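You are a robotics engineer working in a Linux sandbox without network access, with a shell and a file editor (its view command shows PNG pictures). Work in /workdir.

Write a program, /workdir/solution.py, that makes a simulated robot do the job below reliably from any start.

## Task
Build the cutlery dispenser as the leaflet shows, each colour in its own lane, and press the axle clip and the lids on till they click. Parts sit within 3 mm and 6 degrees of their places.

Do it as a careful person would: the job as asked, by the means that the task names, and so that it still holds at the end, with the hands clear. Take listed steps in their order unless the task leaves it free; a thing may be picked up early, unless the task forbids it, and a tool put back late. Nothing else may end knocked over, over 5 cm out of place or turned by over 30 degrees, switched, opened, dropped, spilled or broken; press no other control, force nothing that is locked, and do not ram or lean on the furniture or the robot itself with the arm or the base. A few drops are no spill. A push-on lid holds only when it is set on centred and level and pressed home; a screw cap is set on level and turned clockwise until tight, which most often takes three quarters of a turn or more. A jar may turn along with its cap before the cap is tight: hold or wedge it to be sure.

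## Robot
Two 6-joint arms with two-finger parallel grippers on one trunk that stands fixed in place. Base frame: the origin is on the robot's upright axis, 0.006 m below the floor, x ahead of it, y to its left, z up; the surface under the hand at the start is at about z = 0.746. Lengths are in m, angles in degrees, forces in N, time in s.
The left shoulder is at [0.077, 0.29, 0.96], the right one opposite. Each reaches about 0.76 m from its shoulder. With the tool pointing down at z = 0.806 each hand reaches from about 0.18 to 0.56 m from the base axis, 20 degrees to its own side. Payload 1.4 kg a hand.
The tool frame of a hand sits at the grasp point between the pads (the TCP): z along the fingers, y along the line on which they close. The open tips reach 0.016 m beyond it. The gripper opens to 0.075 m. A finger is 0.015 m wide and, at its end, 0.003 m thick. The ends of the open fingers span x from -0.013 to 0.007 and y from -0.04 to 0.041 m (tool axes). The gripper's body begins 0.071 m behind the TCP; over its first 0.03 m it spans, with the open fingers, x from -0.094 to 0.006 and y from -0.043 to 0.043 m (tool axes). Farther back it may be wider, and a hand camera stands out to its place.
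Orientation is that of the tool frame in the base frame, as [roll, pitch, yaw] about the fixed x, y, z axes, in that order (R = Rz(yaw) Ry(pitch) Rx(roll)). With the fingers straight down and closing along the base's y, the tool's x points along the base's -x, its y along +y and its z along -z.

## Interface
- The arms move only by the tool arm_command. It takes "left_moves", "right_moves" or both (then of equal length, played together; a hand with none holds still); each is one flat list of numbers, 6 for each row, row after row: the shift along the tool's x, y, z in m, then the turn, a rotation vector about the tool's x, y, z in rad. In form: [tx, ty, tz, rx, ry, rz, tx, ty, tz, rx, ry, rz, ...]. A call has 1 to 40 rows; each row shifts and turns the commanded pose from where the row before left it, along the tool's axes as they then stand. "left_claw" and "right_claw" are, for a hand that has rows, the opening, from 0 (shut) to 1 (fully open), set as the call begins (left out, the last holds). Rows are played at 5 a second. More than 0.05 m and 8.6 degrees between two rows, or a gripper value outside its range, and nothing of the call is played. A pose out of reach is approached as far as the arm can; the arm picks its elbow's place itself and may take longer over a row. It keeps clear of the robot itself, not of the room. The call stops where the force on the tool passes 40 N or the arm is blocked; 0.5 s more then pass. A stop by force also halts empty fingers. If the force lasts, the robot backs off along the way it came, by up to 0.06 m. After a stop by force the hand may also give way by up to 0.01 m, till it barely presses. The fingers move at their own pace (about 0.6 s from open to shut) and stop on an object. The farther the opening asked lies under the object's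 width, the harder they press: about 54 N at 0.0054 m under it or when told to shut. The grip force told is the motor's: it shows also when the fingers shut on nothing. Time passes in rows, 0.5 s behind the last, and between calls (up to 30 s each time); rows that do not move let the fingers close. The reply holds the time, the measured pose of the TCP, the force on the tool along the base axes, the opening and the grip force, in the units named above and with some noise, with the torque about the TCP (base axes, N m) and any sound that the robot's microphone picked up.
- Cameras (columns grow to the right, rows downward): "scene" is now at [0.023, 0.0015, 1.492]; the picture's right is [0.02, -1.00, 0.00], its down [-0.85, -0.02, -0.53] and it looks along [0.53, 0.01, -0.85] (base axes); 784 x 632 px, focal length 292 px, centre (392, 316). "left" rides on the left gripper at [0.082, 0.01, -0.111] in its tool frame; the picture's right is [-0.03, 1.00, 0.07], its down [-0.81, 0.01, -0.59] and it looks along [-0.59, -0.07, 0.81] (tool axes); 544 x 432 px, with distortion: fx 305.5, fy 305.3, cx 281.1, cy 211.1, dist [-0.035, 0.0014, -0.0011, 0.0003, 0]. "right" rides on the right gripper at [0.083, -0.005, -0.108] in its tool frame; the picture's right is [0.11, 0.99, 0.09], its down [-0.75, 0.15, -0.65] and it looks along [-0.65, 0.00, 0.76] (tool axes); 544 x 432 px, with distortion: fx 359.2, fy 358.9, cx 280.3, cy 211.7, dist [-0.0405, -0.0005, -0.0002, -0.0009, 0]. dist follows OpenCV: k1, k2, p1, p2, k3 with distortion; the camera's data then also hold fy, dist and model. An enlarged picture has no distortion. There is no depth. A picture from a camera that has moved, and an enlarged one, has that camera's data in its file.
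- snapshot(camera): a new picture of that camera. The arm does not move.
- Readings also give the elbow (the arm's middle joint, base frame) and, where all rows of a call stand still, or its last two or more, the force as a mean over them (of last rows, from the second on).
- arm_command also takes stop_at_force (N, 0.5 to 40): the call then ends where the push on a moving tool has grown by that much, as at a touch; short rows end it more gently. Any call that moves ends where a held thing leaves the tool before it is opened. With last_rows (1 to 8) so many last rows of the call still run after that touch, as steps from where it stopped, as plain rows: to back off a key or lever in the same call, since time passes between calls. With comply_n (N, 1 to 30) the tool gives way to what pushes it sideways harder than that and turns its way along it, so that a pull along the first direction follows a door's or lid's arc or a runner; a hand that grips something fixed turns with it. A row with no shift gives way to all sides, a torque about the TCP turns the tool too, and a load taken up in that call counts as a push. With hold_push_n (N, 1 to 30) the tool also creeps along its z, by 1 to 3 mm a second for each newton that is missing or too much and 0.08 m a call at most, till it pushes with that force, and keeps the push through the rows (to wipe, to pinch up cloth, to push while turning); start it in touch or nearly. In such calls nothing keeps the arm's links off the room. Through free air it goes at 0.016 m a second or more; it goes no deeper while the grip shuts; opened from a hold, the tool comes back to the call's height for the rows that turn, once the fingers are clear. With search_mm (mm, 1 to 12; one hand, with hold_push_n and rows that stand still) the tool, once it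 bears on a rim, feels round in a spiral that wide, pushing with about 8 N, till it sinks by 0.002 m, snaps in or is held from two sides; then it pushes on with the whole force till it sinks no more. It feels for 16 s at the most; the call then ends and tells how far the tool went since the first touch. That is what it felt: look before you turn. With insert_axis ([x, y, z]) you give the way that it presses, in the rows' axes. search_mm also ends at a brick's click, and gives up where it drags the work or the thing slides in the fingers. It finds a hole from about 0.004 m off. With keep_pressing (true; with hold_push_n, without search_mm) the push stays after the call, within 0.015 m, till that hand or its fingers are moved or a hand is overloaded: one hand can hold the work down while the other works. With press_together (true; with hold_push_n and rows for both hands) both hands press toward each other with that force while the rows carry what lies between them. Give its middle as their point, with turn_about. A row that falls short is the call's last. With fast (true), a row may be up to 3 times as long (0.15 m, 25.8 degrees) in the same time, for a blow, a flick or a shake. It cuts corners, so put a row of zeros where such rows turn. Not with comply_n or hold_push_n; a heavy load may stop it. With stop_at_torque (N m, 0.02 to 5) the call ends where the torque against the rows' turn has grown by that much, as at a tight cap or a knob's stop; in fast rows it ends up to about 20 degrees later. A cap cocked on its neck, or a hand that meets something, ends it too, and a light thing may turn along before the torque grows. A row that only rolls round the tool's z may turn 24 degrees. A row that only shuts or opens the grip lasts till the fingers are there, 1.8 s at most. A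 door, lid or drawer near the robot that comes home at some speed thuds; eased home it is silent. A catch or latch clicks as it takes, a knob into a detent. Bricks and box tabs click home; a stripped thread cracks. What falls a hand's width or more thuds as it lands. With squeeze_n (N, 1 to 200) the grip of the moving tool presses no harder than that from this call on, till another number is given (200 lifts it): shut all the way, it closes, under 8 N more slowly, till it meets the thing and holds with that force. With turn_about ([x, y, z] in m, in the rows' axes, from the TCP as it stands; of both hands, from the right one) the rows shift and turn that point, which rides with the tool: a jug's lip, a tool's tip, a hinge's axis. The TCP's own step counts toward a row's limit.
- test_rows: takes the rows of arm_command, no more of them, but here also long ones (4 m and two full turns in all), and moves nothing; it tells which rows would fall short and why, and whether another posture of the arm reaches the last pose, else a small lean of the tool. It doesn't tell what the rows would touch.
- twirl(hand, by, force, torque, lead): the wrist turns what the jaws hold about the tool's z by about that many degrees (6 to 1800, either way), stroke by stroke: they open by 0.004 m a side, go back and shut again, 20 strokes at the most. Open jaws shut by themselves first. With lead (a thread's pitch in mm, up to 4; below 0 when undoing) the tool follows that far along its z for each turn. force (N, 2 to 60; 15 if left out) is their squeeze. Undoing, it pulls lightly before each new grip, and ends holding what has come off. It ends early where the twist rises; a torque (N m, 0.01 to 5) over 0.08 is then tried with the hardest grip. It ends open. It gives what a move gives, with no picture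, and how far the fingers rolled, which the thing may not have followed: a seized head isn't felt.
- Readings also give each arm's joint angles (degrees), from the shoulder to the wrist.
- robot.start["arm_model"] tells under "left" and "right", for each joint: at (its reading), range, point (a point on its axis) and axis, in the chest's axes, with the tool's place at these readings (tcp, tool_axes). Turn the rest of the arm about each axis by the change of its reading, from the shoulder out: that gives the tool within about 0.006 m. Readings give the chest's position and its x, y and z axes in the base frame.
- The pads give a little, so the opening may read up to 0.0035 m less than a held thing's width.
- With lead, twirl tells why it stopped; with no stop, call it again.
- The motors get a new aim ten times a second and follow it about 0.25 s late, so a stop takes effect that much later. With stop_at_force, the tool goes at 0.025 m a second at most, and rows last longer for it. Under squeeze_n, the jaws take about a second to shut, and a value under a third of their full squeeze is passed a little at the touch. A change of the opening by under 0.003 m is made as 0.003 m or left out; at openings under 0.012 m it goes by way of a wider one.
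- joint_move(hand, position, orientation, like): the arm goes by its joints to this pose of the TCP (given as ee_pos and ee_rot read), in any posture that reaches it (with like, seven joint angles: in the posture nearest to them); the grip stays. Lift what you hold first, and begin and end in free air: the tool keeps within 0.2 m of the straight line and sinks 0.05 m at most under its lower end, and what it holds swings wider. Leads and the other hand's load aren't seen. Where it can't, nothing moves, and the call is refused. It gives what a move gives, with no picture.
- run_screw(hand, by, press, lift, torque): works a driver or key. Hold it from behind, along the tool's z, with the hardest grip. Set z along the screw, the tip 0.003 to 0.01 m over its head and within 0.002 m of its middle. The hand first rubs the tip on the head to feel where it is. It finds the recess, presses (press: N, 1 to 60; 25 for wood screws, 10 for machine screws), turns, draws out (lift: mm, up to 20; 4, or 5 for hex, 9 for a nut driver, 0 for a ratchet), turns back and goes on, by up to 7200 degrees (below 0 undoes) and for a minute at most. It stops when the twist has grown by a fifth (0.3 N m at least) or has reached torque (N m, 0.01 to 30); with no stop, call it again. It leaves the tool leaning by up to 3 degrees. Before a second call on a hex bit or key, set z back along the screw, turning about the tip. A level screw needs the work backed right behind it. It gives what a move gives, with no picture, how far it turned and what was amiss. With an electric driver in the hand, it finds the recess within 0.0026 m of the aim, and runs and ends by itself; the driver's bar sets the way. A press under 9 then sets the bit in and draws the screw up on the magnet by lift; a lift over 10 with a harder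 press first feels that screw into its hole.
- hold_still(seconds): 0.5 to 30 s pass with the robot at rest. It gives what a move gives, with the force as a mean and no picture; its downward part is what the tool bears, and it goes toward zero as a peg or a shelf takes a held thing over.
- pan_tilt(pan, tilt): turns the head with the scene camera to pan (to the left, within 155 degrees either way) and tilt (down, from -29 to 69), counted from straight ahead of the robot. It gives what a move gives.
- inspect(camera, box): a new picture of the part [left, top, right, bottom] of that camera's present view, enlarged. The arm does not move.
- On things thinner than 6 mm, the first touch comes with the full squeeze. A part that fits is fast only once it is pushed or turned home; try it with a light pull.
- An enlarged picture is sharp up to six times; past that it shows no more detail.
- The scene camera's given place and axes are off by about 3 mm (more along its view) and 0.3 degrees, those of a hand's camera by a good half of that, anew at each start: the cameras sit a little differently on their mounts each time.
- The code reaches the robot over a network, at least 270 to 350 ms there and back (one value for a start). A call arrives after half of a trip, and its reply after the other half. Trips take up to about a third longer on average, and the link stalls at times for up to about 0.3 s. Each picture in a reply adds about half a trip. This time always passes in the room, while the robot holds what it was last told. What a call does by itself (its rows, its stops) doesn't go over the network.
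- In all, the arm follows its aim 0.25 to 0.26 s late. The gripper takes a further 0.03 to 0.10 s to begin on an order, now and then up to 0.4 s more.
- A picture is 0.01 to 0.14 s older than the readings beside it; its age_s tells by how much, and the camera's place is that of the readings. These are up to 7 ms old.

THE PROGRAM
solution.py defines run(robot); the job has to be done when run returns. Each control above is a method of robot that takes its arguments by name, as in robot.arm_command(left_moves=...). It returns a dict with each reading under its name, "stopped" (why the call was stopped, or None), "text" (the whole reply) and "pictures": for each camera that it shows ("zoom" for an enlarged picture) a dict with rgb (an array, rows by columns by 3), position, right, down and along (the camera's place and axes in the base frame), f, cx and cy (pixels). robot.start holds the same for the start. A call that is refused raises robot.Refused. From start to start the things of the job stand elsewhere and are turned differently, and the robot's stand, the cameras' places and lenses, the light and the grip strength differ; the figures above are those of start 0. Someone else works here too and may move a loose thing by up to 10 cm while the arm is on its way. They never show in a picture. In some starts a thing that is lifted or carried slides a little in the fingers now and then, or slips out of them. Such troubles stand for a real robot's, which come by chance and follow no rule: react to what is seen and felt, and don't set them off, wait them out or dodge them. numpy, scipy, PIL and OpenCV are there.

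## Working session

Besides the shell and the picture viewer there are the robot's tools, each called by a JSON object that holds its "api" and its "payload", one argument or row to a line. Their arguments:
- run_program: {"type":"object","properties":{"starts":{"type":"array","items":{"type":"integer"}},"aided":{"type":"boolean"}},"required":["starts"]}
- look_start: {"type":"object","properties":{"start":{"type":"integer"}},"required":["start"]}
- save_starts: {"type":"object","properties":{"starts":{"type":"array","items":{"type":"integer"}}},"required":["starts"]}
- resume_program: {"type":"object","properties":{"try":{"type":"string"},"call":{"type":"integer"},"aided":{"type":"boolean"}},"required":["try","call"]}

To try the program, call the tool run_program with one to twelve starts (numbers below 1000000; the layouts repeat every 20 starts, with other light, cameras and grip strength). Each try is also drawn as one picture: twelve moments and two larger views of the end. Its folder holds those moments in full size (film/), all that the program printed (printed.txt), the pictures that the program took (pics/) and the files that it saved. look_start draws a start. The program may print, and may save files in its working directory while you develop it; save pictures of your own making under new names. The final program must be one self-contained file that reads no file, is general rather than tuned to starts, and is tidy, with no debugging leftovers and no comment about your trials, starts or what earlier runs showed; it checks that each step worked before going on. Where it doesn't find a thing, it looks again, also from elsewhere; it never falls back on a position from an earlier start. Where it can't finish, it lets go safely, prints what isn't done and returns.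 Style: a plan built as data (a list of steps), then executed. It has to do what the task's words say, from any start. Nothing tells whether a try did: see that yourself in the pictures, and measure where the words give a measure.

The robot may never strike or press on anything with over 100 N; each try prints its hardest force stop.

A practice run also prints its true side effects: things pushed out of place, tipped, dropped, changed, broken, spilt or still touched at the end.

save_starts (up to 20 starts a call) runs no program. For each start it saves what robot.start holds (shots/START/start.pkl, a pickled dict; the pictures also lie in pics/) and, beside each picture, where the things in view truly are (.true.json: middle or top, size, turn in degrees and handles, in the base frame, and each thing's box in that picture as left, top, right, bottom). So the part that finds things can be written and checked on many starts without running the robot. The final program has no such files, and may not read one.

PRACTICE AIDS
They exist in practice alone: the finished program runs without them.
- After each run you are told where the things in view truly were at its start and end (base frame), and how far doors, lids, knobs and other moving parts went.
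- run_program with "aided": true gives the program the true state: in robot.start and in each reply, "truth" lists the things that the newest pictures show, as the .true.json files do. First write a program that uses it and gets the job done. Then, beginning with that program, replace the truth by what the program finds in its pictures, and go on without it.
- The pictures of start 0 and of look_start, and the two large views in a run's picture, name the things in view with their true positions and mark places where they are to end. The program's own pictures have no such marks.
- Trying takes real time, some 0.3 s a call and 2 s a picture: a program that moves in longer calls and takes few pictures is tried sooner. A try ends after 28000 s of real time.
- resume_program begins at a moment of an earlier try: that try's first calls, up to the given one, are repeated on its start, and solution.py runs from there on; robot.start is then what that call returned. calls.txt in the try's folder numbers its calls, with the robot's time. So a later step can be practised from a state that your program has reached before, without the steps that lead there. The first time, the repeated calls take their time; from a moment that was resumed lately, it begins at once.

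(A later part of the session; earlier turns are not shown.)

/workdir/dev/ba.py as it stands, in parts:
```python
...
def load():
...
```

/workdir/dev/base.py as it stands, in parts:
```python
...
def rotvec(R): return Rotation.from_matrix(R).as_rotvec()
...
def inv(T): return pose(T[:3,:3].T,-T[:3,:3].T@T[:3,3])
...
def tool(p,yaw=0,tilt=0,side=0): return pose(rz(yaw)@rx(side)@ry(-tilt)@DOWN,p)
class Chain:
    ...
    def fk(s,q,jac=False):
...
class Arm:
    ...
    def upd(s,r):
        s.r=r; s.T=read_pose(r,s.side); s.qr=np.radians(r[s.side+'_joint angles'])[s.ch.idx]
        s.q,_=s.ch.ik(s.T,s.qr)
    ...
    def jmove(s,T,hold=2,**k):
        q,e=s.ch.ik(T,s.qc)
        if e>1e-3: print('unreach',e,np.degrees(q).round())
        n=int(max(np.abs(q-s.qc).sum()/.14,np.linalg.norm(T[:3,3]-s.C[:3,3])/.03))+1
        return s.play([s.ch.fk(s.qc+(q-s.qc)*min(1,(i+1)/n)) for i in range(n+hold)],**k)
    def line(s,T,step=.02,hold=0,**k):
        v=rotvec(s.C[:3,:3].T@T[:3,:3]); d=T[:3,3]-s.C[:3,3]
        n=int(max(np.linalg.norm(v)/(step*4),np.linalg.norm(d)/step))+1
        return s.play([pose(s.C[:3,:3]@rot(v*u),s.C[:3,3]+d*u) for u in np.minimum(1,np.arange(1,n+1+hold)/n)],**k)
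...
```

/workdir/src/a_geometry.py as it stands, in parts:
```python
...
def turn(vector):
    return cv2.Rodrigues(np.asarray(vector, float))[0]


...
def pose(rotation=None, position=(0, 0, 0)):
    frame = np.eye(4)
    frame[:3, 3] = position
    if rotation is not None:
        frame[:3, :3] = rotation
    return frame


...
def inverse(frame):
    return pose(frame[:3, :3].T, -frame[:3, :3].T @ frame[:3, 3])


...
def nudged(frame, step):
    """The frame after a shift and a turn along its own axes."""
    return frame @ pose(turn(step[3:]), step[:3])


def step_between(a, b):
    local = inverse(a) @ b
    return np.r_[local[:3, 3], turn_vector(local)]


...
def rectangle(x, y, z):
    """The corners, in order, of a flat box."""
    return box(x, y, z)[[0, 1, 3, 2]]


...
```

View /workdir/tmp/b.png

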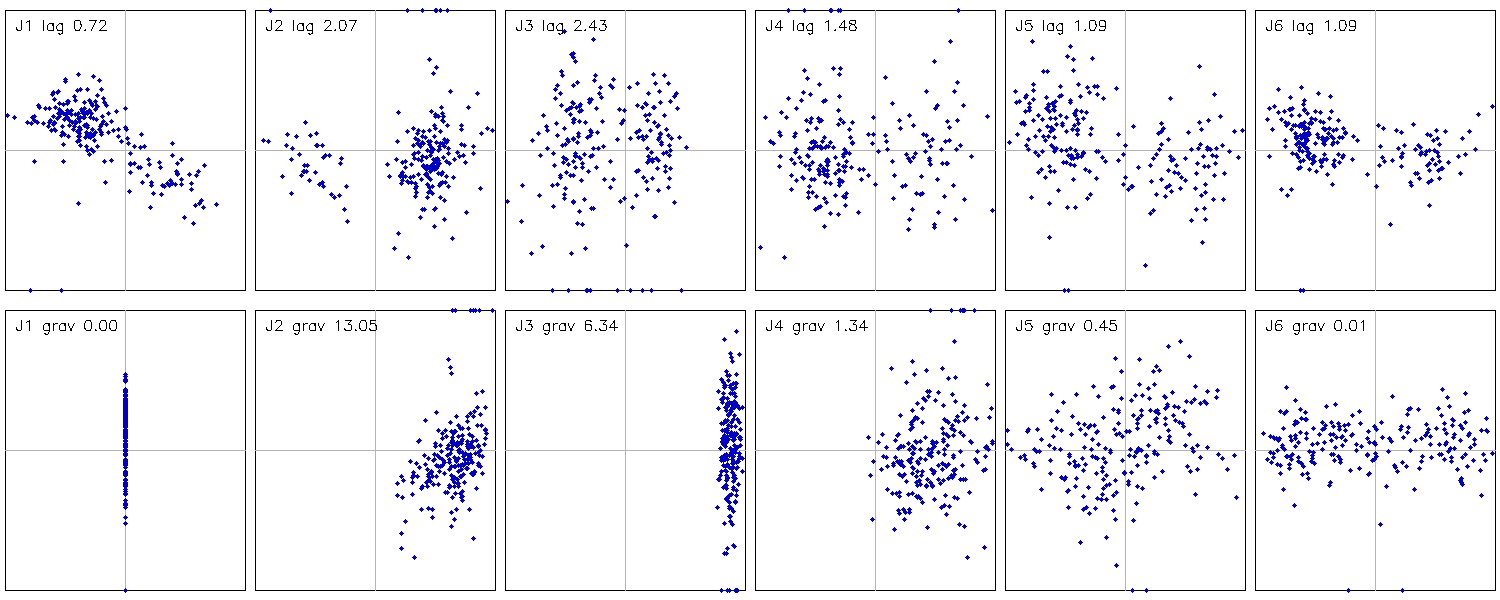

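```bash
cd /workdir/dev && cat > am3.py <<'E'
from am import *
def fit2(name,sq,sb,sr,show=True):
  allr=[];X=[]
  for ch,V,G in D:
    Q=[g['q']-np.tanh((g['qc']-g['q'])/(.1*DEG))*np.array([.15,0,0,0,.07,.05])*DEG+t*np.array([0,.04,.05,.2,.4,0])*DEG for g,t in zip(V,G)]
    def res(x,raw=False):
        r=[]
        for g,q in zip(V,Q):
            T,J,_=ch.fk(q+x[:6],True); T=pose(turn(J[3:]@x[15:21])@T[:3,:3],T[:3,3]+x[12:15])
            r.append(step_between(T,g['eye']@inverse(nudged(g['X'],x[6:12]))))
        r=np.array(r)/np.r_[[MM]*3,[DEG]*3]
        if raw: return r
        return np.r_[(r/[.5,.5,.5,.15,.15,.15]).ravel(),x[:6]/sq,x[6:12]/np.r_[[.002]*3,[.2*DEG]*3],x[12:15]/sb,x[15:]/sr]
    x=least_squares(res,np.zeros(21),x_scale=.01,loss='soft_l1').x; allr.append(res(x,True)); X.append(x)
  X=np.array(X)
  print(name,np.sqrt((np.vstack(allr)**2).mean(0)),1.48*np.median(np.abs(np.vstack(allr)),0))
  if show: print(np.c_[X[:,:6]/DEG,X[:,12:15]/MM,X[:,15:]/DEG].round(1))
  return allr
fit2('joints',1,1e-6,1e-6); R=fit2('joints+base',1,1,1e-6); fit2('about tcp',1,1e-6,1)
for r in R: print(np.linalg.norm(r[:,:3],axis=1).round(1))
E
python3 am3.py
```

```text
joints [2.68 3.1  3.21 0.37 0.28 0.2 ] [1.37 1.62 1.43 0.25 0.22 0.15]
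[[ 1.6 -3.9  3.2 -6.7  0.   0.8 -0.  -0.  -0.  -0.  -0.  -0.  -0.   0.   0. ]
 [-0.1 -1.5  1.7 -2.2  0.   2.3 -0.  -0.  -0.   0.  -0.  -0.  -0.   0.   0. ]
 [ 0.3 -0.1 -0.2  0.4  1.  -0.3  0.   0.   0.   0.   0.   0.   0.   0.   0. ]
 [ 0.8 -1.   1.2 -1.3  2.4  2.9 -0.   0.  -0.  -0.  -0.  -0.  -0.   0.  -0. ]
 [ 0.5 -3.   3.4 -4.4 -1.   5.6 -0.   0.  -0.  -0.  -0.  -0.  -0.   0.  -0. ]
 [ 0.1 -0.2 -0.2  0.3  0.4 -0.1  0.  -0.  -0.   0.   0.   0.   0.  -0.   0. ]
 [ 2.4 -2.9  4.2 -6.7  1.9 -1.2 -0.   0.  -0.  -0.  -0.  -0.  -0.   0.  -0. ]
 [-0.4  0.7 -1.3  1.8  0.3  0.1  0.   0.   0.   0.   0.   0.   0.   0.   0. ]
 [-0.5  0.1 -0.2  0.4 -1.2 -4.1  0.  -0.  -0.  -0.   0.   0.   0.   0.  -0. ]
 [-0.1  1.8 -3.   4.1  1.4  0.2  0.   0.   0.   0.   0.   0.   0.   0.  -0. ]]
joints+base [1.28 1.67 1.14 0.3  0.24 0.16] [0.57 0.41 0.82 0.16 0.16 0.11]
[[ -0.3  -0.6   0.   -7.   -0.2  -0.7 -31.6  -1.7   1.1  -0.    0.    0.    0.    0.    0. ]
 [  0.3  -0.7   0.6  -1.9  -0.    2.7  -3.6  -4.9   0.6  -0.    0.    0.    0.    0.    0. ]
 [  0.7  -0.5   0.2   0.5   1.1   0.1   3.6   1.8  -1.6  -0.   -0.   -0.   -0.    0.    0. ]
 [  0.3  -0.7   0.4  -1.    2.4   2.4  -4.1   3.6  -0.6  -0.    0.    0.    0.    0.   -0. ]
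 [ -0.8   0.2  -0.7  -3.6  -1.1   4.6 -23.7   2.8   1.2  -0.   -0.   -0.   -0.    0.    0. ]
 [  0.6  -0.3  -0.2   0.5   0.3   0.5   2.4  -3.9  -1.5  -0.    0.    0.    0.    0.    0. ]
 [  0.1   0.1  -0.3  -5.3   1.5  -2.8 -25.1  -6.4   1.4  -0.   -0.   -0.   -0.    0.    0. ]
 [ -0.   -0.2  -0.2   1.8   0.3   0.4   5.8  -0.3  -2.2  -0.   -0.   -0.   -0.    0.    0. ]
 [ -0.3  -0.2  -0.1   0.7  -1.2  -4.    2.4  -0.4  -1.9  -0.   -0.   -0.   -0.    0.   -0. ]
 [  0.3  -0.3  -0.6   3.9   1.3   0.6  11.9   1.8  -4.9  -0.   -0.   -0.   -0.    0.   -0. ]]
about tcp [2.74 2.55 2.55 0.3  0.23 0.15] [1.32 1.35 1.23 0.15 0.16 0.11]
[[  2.8  -3.6   3.2  -6.5   1.4  -0.5  -0.    0.   -0.   -3.2  -0.3  -0.3  -0.3  -1.6  -0.2]
 [ -0.3  -1.1   1.4  -1.7  -0.4  -0.8  -0.   -0.   -0.    0.3  -0.2  -0.2  -0.2   0.5   3.3]
 [  0.1  -0.4   0.1   0.1   0.5  -1.4   0.    0.   -0.    0.4   0.1   0.1   0.1   0.5   1.3]
 [  0.5  -0.7   0.6  -0.6   1.5   5.1  -0.    0.   -0.   -0.4  -0.2  -0.2  -0.2   1.   -2.9]
 [  0.2   0.4  -0.8   0.6  -2.    6.8  -0.    0.   -0.   -1.2  -1.4  -1.4  -1.4   1.2  -2.3]
 [  0.1  -0.4   0.    0.1   0.3  -2.5   0.   -0.   -0.    0.6   0.1   0.1   0.1   0.1   3. ]
 [  1.8   1.2  -1.3  -0.4   0.3  15.4  -0.   -0.    0.   -2.   -1.6  -1.6  -1.6   2.1 -18.4]
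 [ -0.8   0.2  -0.7   1.2  -0.6  -0.7   0.    0.   -0.    0.5   0.2   0.2   0.2   0.9   0.8]
 [ -0.8   0.1  -0.3   0.4  -1.9  -4.1   0.   -0.   -0.   -0.   -0.   -0.   -0.    0.8  -0.3]
 [ -0.6  -0.6  -0.3   1.3  -0.1   2.5   0.    0.    0.    0.7   0.9   0.9   0.9   1.5  -2.2]]
[ 8.8 19.  17.6  0.1  0.7  1.1  0.4  0.5  0.7  0.6  0.7  0.6  0.6  0.7  0.4  0.4  1.   0.2  8.3  0.9  0.1  0.4]
[0.2 0.6 0.6 1.3 2.4 1.  0.7 0.6 1.5 0.8 0.3 0.3 0.4 0.3 1.1 2.1 1.2 1.1 1.2 3.3 0.6 0.9]
[1.1 0.7 0.5 0.8 0.8 0.7 1.1 0.6 0.9 0.5 0.3 1.  1.3 1.1 0.3 1.  0.9 2.1 0.7 0.9 0.6 1.8]
[1.3 0.5 0.8 0.6 0.7 0.3 0.6 0.2 0.9 1.  0.8 0.3 0.4 1.5 0.8 3.7 0.8 1.1 0.5 1.  1.4 1.4]
[3.  1.6 0.3 9.3 0.5 1.4 0.7 0.7 0.6 1.3 1.8 1.8 1.2 2.3 1.7 2.  2.2 1.1 2.7 0.5 1.6 1.2]
[0.9 1.  0.3 0.5 0.9 0.3 0.6 0.6 0.9 0.4 0.9 1.5 0.6 0.9 1.4 1.7 0.3 0.7 0.7 1.3 0.9 1.7]
[3.3 2.8 1.5 1.3 1.7 1.1 2.4 1.  2.4 0.8 1.9 2.5 0.4 4.1 0.6 1.7 1.  0.5 1.2 0.8 1.  2.7]
[1.  0.7 1.  4.2 0.5 2.4 0.4 1.8 0.8 0.9 1.5 1.9 0.6 0.7 1.8 0.5 1.4 1.6 1.3 1.3 1.2 0.6]
[0.3 1.9 0.6 0.7 1.  0.4 1.3 1.  0.6 0.6 1.  1.3 1.5 1.7 1.3 2.4 0.6 0.9 1.6 0.1 1.5 0.7]
[0.5 1.1 0.6 0.7 1.  0.5 0.3 0.6 1.7 0.8 0.7 1.4 1.3 0.7 2.6 0.7 1.  1.5 1.4 0.9 1.4 0.5]
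```

```bash
cd /workdir && ls runs/004_start3 runs/003_start3 runs/002_start3; head -c 1800 runs/004_start3/printed.txt; echo; head -c 1500 runs/002_start3/printed.txt
```

```text
runs/002_start3:
pics

runs/003_start3:
calls.txt
film
film.png
pics
printed.txt
solution.py
z.pkl

runs/004_start3:
calls.txt
film
film.png
pics
printed.txt
solution.py
/workdir/runs/004_start3 2 ['Refused', 'start']
zero 0.49s 0.9 [0.2554, -0.476, 0.9892] [-179.0, 0.2, 179.3] [-36.1, 4.8, 0.0, 97.5, 77.0, 90.7, -35.3] [-0.3, -0.7, 0.0] None []
clock: 0.9
left_ee_pos: [0.2724, 0.4499, 0.9911]
left_ee_rot: [179.6, -0.1, -179.8]
left_contact_force: [0.2, 0.2, -0.5]
left_mean force: [0.07, -0.07, 0.36]
left_ft_torque: [0.02, 0.01, -0.02]
left_gripper_width: 0.075
left_gripper_force: 0.1
left_joint angles: [-30.1, 5.3, 0.0, 96.6, 78.0, 90.4, -29.9]
left_elbow: [0.0979, 0.3221, 1.223]
right_ee_pos: [0.2554, -0.476, 0.9892]
right_ee_rot: [-179.0, 0.2, 179.3]
right_contact_force: [-0.3, -0.7, 0.0]
right_mean force: [-0.28, 0.18, 0.03]
right_ft_torque: [-0.03, -0.04, 0.01]
right_gripper_width: 0.075
right_gripper_force: 0.0
right_joint angles: [-36.1, 4.8, 0.0, 97.5, 77.0, 90.7, -35.3]
right_elbow: [0.0938, -0.3249, 1.223]
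right joints allow a turn about the tool's z of: [160.0, -80.0]
chest position: [0.0001, -0.0, 0.96]
chest axes: [[1.0, 0.0, 0.0], [0.0, 1.0, 0.0], [0.0, 0.0, 1.0]]
head pan, tilt: [-0.4, 52.8]
<class 'dict'> dict_keys(['stopped', 'text', 'clock', 'left_ee_pos', 'left_ee_rot', 'left_contact_force', 'left_mean force', 'left_ft_torque', 'left_gripper_width', 'left_gripper_force', 'left_joint angles', 'left_elbow', 'right_ee_pos', 'right_ee_rot', 'right_contact_force', 'right_mean force', 'right_ft_torque', 'right_gripper_width', 'right_gripper_force', 'right_joint angles', 'right_elbow', "right joints allow a turn about the tool's z of", 'chest position', 'chest axes', 'head pan, tilt', 'pictures'])
zero 0.46s 1.9 [0.2554, -0.476, 0.9892] [-179.0, 0.2, 179.3] [-36.1, 4.8, 0.0, 97.5, 77.0, 90.7, -35.3] [0.1, 0.8, 0.4] None []
zero 0.48s 3.0 [0.2554, -0.476, 0.9892] [-179.0, 0.2, 179.3] [-36.1, 4.8, 0.0, 97.5, 77.0, 90.7, -35.3]head: cannot open 'runs/002_start3/printed.txt' for reading: No such file or directory
```

View /workdir/tmp/all.png

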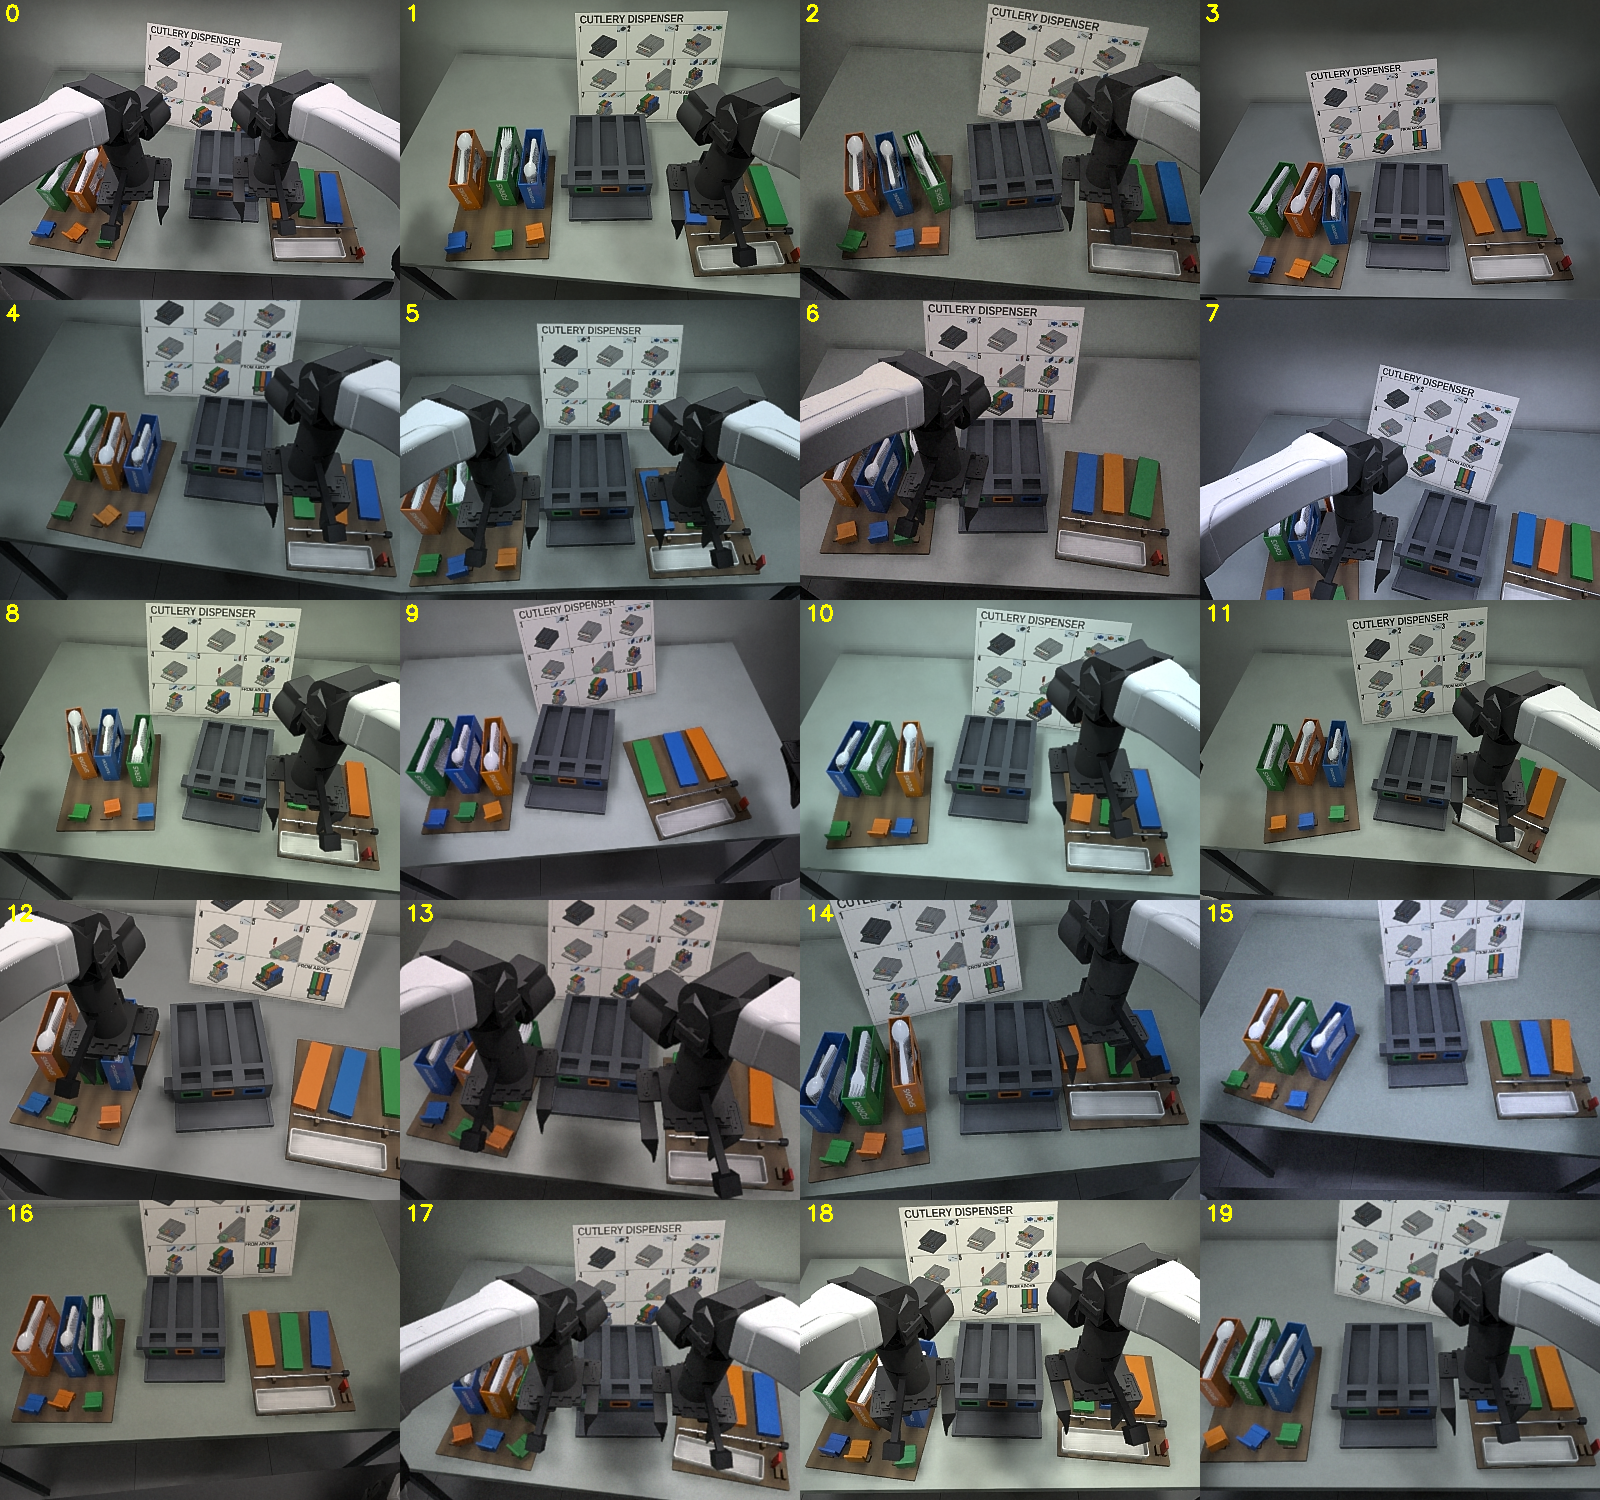

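```bash
cd /workdir && cat > dev/e4.py <<'E'
def run(robot):
    A={s:Arm(robot,s) for s in ('left','right')}
    A['left'].jmove(tool((.42,.12,.95),-10,25)); A['right'].jmove(tool((.5,-.1,.93),0,55))
    Q={s:A[s].qc.copy() for s in A}; out=[]
    def play(tag,ds):
        a={}
        for s in A:
            rows=[]
            for d in ds:
                T=A[s].ch.fk(Q[s]+np.radians(d)); D=inv(A[s].C)@T; rows+=list(D[:3,3])+list(rotvec(D[:3,:3])); A[s].C=T
            a[s+'_moves']=[float(x) for x in rows]
        r=robot.arm_command(**a)
        for s in A: A[s].upd(r)
        out.append((tag,np.array(ds[-1])*np.ones(6),[np.degrees(A[s].q-Q[s]) for s in A],[np.degrees(A[s].qr-Q[s]) for s in A],[r[s+'_contact_force'] for s in A],r['clock']))
    one=np.ones(6); rng=np.random.default_rng(0)
    play('init',[-2*one]*3)
    for x in list(np.arange(-2,1.01,.125))+list(np.arange(1,-2.01,-.125)): play('ramp',[x*one])
    for k in range(8): play('slow',[(-2+.5*k+.5*(i+1)/4)*one for i in range(4)])
    for name,amps in dict(fast=np.linspace(2,.4,12)*(-1)**np.arange(12),two=np.repeat(np.linspace(1.5,.3,8)*(-1)**np.arange(8),2),long=np.linspace(2,.4,28)*(-1)**np.arange(28)).items():
        for k in range(7):
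            c=rng.normal(size=6)*1.5; sg=rng.choice([-1,1],6)
            play(name,[c+a*sg for a in amps]+[c])
    pickle.dump(out,open('z.pkl','wb'))
E
cat dev/base.py dev/e4.py > solution.py
```

```text
(no output)
```

{"api": "run_program", "payload": {
  "starts": [3,9]
}}

```text
start 3: the program crashed; ended at 81 s after 62 calls; force stops 0; side effects: none; picture: runs/010_start3/film.png
truly, at the start (base frame, m): dispenser stand middle [0.54, -0.014, 0.788], turned -93.0 degrees; catch tray middle [0.371, -0.287, 0.767], turned 92.0 degrees; green lever middle [0.383, 0.203, 0.772], turned -115.0 degrees; green magazine middle [0.573, 0.356, 0.813], turned 78.0 degrees; orange lever middle [0.372, 0.271, 0.772], turned -106.0 degrees; orange magazine middle [0.57, 0.266, 0.813], turned 81.0 degrees; blue lever middle [0.382, 0.369, 0.772], turned -97.0 degrees; blue magazine middle [0.547, 0.184, 0.813], turned -86.0 degrees; lever axle middle [0.442, -0.315, 0.773], turned -178.0 degrees; green magazine lid middle [0.569, -0.401, 0.764], turned 83.0 degrees; orange magazine lid middle [0.575, -0.225, 0.764], turned 99.0 degrees; blue magazine lid middle [0.587, -0.313, 0.764], turned 94.0 degrees; axle clip middle [0.376, -0.43, 0.778], turned 92.0 degrees; magazine board middle [0.498, 0.268, 0.754], turned -95.0 degrees; axle board middle [0.51, -0.312, 0.761], turned -88.0 degrees
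truly, at the end (base frame, m): dispenser stand middle [0.54, -0.014, 0.788], turned -93.0 degrees; catch tray middle [0.371, -0.287, 0.767], turned 92.0 degrees; green lever middle [0.383, 0.203, 0.772], turned -115.0 degrees; green magazine middle [0.573, 0.356, 0.813], turned 78.0 degrees; orange lever middle [0.372, 0.271, 0.772], turned -106.0 degrees; orange magazine middle [0.57, 0.266, 0.813], turned 81.0 degrees; blue lever middle [0.382, 0.369, 0.772], turned -97.0 degrees; blue magazine middle [0.547, 0.184, 0.813], turned -86.0 degrees; lever axle middle [0.442, -0.315, 0.773], turned -178.0 degrees; green magazine lid middle [0.569, -0.401, 0.764], turned 83.0 degrees; orange magazine lid middle [0.575, -0.225, 0.764], turned 99.0 degrees; blue magazine lid middle [0.587, -0.313, 0.764], turned 94.0 degrees; axle clip middle [0.376, -0.43, 0.778], turned 92.0 degrees; magazine board middle [0.498, 0.268, 0.754], turned -95.0 degrees; axle board middle [0.51, -0.312, 0.761], turned -88.0 degrees
Traceback (most recent call last):
  File "solution.py", line 96, in run
    play(name,[c+a*sg for a in amps]+[c])
    ~~~~^^^^^^^^^^^^^^^^^^^^^^^^^^^^^^^^^
  File "solution.py", line 86, in play
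    r=robot.arm_command(**a)
Refused: row 2 steps farther than a row can; nothing moved

start 9: the program crashed; ended at 82 s after 62 calls; force stops 0; side effects: none; picture: runs/010_start9/film.png
truly, at the start (base frame, m): dispenser stand middle [0.576, 0.054, 0.791], turned -100.0 degrees; catch tray middle [0.36, -0.279, 0.77], turned 102.0 degrees; green lever middle [0.424, 0.333, 0.776], turned -94.0 degrees; green magazine middle [0.578, 0.418, 0.817], turned -99.0 degrees; orange lever middle [0.419, 0.262, 0.776], turned -72.0 degrees; orange magazine middle [0.567, 0.249, 0.817], turned 94.0 degrees; blue lever middle [0.408, 0.409, 0.776], turned -93.0 degrees; blue magazine middle [0.581, 0.334, 0.817], turned 89.0 degrees; lever axle middle [0.435, -0.291, 0.776], turned -170.0 degrees; green magazine lid middle [0.539, -0.18, 0.766], turned 96.0 degrees; orange magazine lid middle [0.577, -0.359, 0.766], turned 99.0 degrees; blue magazine lid middle [0.565, -0.279, 0.766], turned 95.0 degrees; axle clip middle [0.387, -0.415, 0.78], turned -80.0 degrees; axle board middle [0.503, -0.278, 0.763], turned -80.0 degrees; magazine board middle [0.52, 0.335, 0.757], turned -91.0 degrees
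truly, at the end (base frame, m): dispenser stand middle [0.576, 0.054, 0.791], turned -100.0 degrees; catch tray middle [0.36, -0.279, 0.77], turned 102.0 degrees; green lever middle [0.424, 0.333, 0.776], turned -94.0 degrees; green magazine middle [0.578, 0.418, 0.817], turned -99.0 degrees; orange lever middle [0.419, 0.262, 0.776], turned -72.0 degrees; orange magazine middle [0.567, 0.249, 0.817], turned 94.0 degrees; blue lever middle [0.408, 0.409, 0.776], turned -93.0 degrees; blue magazine middle [0.581, 0.334, 0.817], turned 89.0 degrees; lever axle middle [0.435, -0.291, 0.776], turned -170.0 degrees; green magazine lid middle [0.539, -0.18, 0.766], turned 96.0 degrees; orange magazine lid middle [0.577, -0.359, 0.766], turned 99.0 degrees; blue magazine lid middle [0.565, -0.279, 0.766], turned 95.0 degrees; axle clip middle [0.387, -0.415, 0.78], turned -80.0 degrees; axle board middle [0.503, -0.278, 0.763], turned -80.0 degrees; magazine board middle [0.52, 0.335, 0.757], turned -91.0 degrees; cutlery dispenser leaflet middle [0.923, -0.033, 0.881], turned -79.0 degrees
Traceback (most recent call last):
  File "solution.py", line 96, in run
    play(name,[c+a*sg for a in amps]+[c])
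    ~~~~^^^^^^^^^^^^^^^^^^^^^^^^^^^^^^^^^
  File "solution.py", line 86, in play
    r=robot.arm_command(**a)
Refused: row 2 steps farther than a row can; nothing moved
```

```bash
cd /workdir && python3 - <<'E'
s=open('dev/e4.py').read()
s=s.replace("c=rng.normal(size=6)*1.5; sg=rng.choice([-1,1],6)","c=rng.uniform(-1,1,6); sg=np.array([.4,.9,-.9,.7,.7,.7])*rng.choice([-1,1])")
open('dev/e4.py','w').write(s)
E
cat dev/base.py dev/e4.py > solution.py
cat > dev/p4.py <<'E'
import pickle,numpy as np,cv2,sys
np.set_printoptions(precision=2,suppress=True,linewidth=170)
Z=pickle.load(open(sys.argv[1]+'/z.pkl','rb'))
im=np.full((520,1560,3),255,np.uint8)
for a in range(2):
  for j in range(6):
    ox,oy=170+260*j,90+260*a; f=lambda x,y:(int(ox+x*78),int(oy-y*78))
    cv2.line(im,f(-2,-2),f(1,1),(180,)*3); cv2.rectangle(im,f(-2,-2),f(1,1),(0,0,0))
    for t,c,q,qr,F,cl in Z:
        if t in('ramp','slow') and c[0]<=1: cv2.circle(im,f(c[j],q[a][j]),2,(200,0,0) if t=='ramp' else (0,0,255),-1)
  for n in('fast','two','long'):
    E=np.array([q[a]-c for t,c,q,qr,F,cl in Z if t==n]); print(a,n,E.mean(0),E.std(0))
print(np.std([np.array(z[2])-z[3] for z in Z],0),np.mean([np.array(z[2])-z[3] for z in Z],0))
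cv2.imwrite('/workdir/tmp/b.png',im)
E
```

```text
(no output)
```

{"api": "run_program", "payload": {
  "starts": [9]
}}

```text
start 9: the program ran to its end; ended at 182 s after 82 calls; force stops 0; side effects: none; picture: runs/011_start9/film.png
truly, at the start (base frame, m): dispenser stand middle [0.576, 0.054, 0.791], turned -100.0 degrees; catch tray middle [0.36, -0.279, 0.77], turned 102.0 degrees; green lever middle [0.424, 0.333, 0.776], turned -94.0 degrees; green magazine middle [0.578, 0.418, 0.817], turned -99.0 degrees; orange lever middle [0.419, 0.262, 0.776], turned -72.0 degrees; orange magazine middle [0.567, 0.249, 0.817], turned 94.0 degrees; blue lever middle [0.408, 0.409, 0.776], turned -93.0 degrees; blue magazine middle [0.581, 0.334, 0.817], turned 89.0 degrees; lever axle middle [0.435, -0.291, 0.776], turned -170.0 degrees; green magazine lid middle [0.539, -0.18, 0.766], turned 96.0 degrees; orange magazine lid middle [0.577, -0.359, 0.766], turned 99.0 degrees; blue magazine lid middle [0.565, -0.279, 0.766], turned 95.0 degrees; axle clip middle [0.387, -0.415, 0.78], turned -80.0 degrees; axle board middle [0.503, -0.278, 0.763], turned -80.0 degrees; magazine board middle [0.52, 0.335, 0.757], turned -91.0 degrees
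truly, at the end (base frame, m): dispenser stand middle [0.576, 0.054, 0.791], turned -100.0 degrees; catch tray middle [0.36, -0.279, 0.77], turned 102.0 degrees; green lever middle [0.424, 0.333, 0.776], turned -94.0 degrees; green magazine middle [0.578, 0.418, 0.817], turned -99.0 degrees; orange lever middle [0.419, 0.262, 0.776], turned -72.0 degrees; orange magazine middle [0.567, 0.249, 0.817], turned 94.0 degrees; blue lever middle [0.408, 0.409, 0.776], turned -93.0 degrees; blue magazine middle [0.581, 0.334, 0.817], turned 89.0 degrees; lever axle middle [0.435, -0.291, 0.776], turned -170.0 degrees; green magazine lid middle [0.539, -0.18, 0.766], turned 96.0 degrees; orange magazine lid middle [0.577, -0.359, 0.766], turned 99.0 degrees; blue magazine lid middle [0.565, -0.279, 0.766], turned 95.0 degrees; axle clip middle [0.387, -0.415, 0.78], turned -80.0 degrees; axle board middle [0.503, -0.278, 0.763], turned -80.0 degrees; magazine board middle [0.52, 0.335, 0.757], turned -91.0 degrees; cutlery dispenser leaflet middle [0.923, -0.033, 0.881], turned -79.0 degrees
```

```bash
cd /workdir && python3 dev/p4.py runs/011_start9
```

```text
0 fast [0.18 0.3  0.21 0.08 0.1  0.02] [0.15 0.4  0.32 0.3  0.13 0.15]
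0 two [ 0.11  0.17  0.05  0.18  0.05 -0.06] [0.05 0.21 0.21 0.15 0.06 0.07]
0 long [ 0.1  -0.11  0.49 -0.15  0.07 -0.03] [0.16 0.33 0.21 0.17 0.11 0.1 ]
1 fast [-0.01  0.44  0.14 -0.02  0.01  0.08] [0.09 0.52 0.26 0.2  0.25 0.21]
1 two [-0.12  0.2   0.14 -0.08 -0.14 -0.17] [0.07 0.22 0.25 0.21 0.1  0.05]
1 long [-0.1   0.3  -0.08  0.04 -0.14 -0.13] [0.08 0.43 0.14 0.33 0.21 0.18]
[[0.04 0.05 0.06 0.05 0.05 0.05]
 [0.03 0.04 0.06 0.07 0.05 0.04]] [[ 0.    0.02 -0.05  0.02 -0.    0.01]
 [-0.02  0.02  0.   -0.03 -0.02 -0.01]]
```

View /workdir/tmp/b.png

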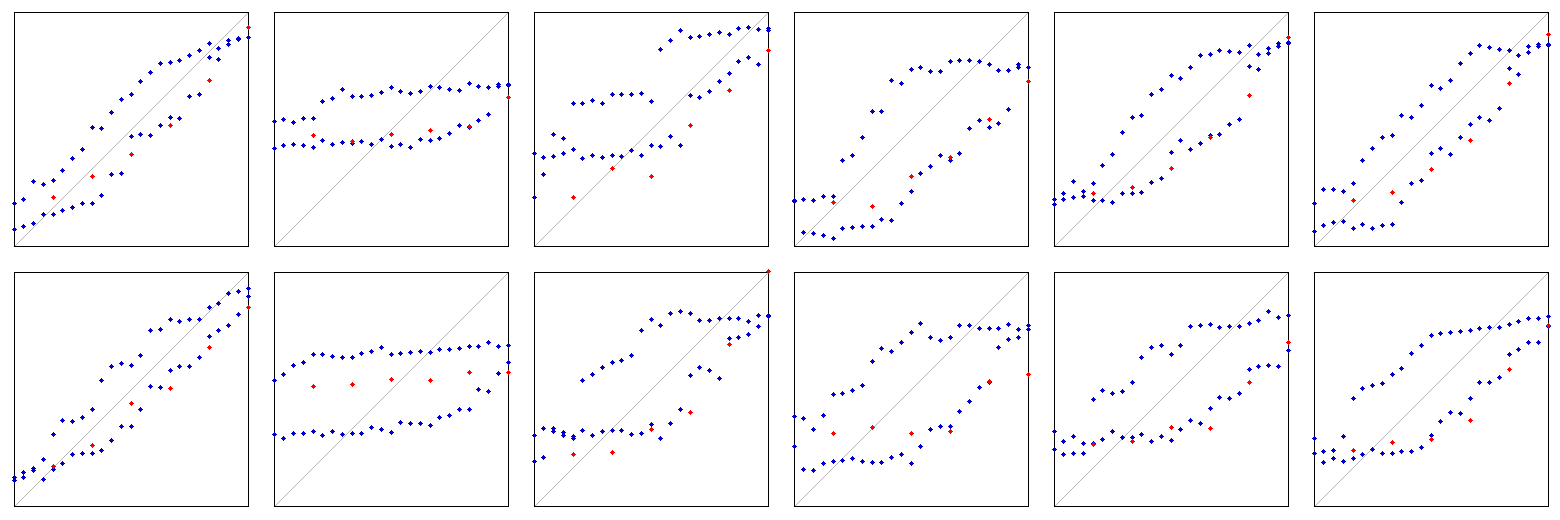

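```bash
cd /workdir/dev && python3 - <<'E'
from base import *
np.set_printoptions(precision=4,suppress=True,linewidth=170)
for i in (0,3,9):
  s=pickle.load(open(f'../shots/{i}/start.pkl','rb'))
  for sd in ('left','right')[:2 if i==0 else 1]:
    ch=Chain(s,sd); T,J,P=ch.fk(np.radians([0,0,90,90,90,0]),True); print(sd); print(np.c_[P,J[3:].T]); print(T[:3])
E
```

```text
left
[[ 0.06    0.3002  0.9189  0.      0.     -1.    ]
 [ 0.08    0.3002  0.9598  0.0001  1.      0.    ]
 [ 0.08    0.3001  1.2238  0.0001  1.      0.    ]
 [ 0.3249  0.3002  1.2838  0.0001  1.      0.    ]
 [ 0.3644  0.3002  1.2098  1.     -0.0001  0.    ]
 [ 0.325   0.3002  1.1745  0.     -0.0001  1.    ]]
[[-1.      0.     -0.      0.281 ]
 [ 0.      1.      0.0001  0.3002]
 [ 0.      0.0001 -1.      1.0435]]
right
[[ 0.06   -0.2998  0.9189  0.      0.      1.    ]
 [ 0.08   -0.2998  0.9598 -0.      1.      0.    ]
 [ 0.0801 -0.2998  1.2238 -0.      1.      0.    ]
 [ 0.325  -0.2998  1.2838 -0.      1.      0.    ]
 [ 0.3645 -0.2998  1.2098 -1.     -0.      0.0001]
 [ 0.325  -0.2998  1.1745 -0.0001  0.     -1.    ]]
[[-1.      0.     -0.0001  0.281 ]
 [ 0.      1.      0.0001 -0.2998]
 [ 0.0001  0.0001 -1.      1.0435]]
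left
[[ 0.0601  0.3     0.9191  0.      0.     -1.    ]
 [ 0.0801  0.3     0.96    0.      1.      0.    ]
 [ 0.0801  0.3     1.224   0.      1.     -0.    ]
 [ 0.3252  0.3     1.284   0.      1.      0.    ]
 [ 0.3646  0.3     1.21    1.     -0.      0.0001]
 [ 0.3252  0.3     1.1747 -0.0001 -0.0001  1.    ]]
[[-1.      0.      0.0001  0.2811]
 [ 0.      1.      0.0001  0.3   ]
 [-0.0001  0.0001 -1.      1.0437]]
left
[[ 0.0598  0.3001  0.9191  0.      0.     -1.    ]
 [ 0.0797  0.3001  0.96   -0.      1.      0.    ]
 [ 0.0798  0.3001  1.224  -0.      1.     -0.    ]
 [ 0.3248  0.3     1.284  -0.      1.     -0.    ]
 [ 0.3643  0.3001  1.21    1.      0.     -0.0001]
 [ 0.3248  0.3001  1.1747  0.0001 -0.0001  1.    ]]
[[-1.     -0.0001 -0.0001  0.2808]
 [-0.0001  1.      0.0001  0.3001]
 [ 0.0001  0.0001 -1.      1.0436]]
```

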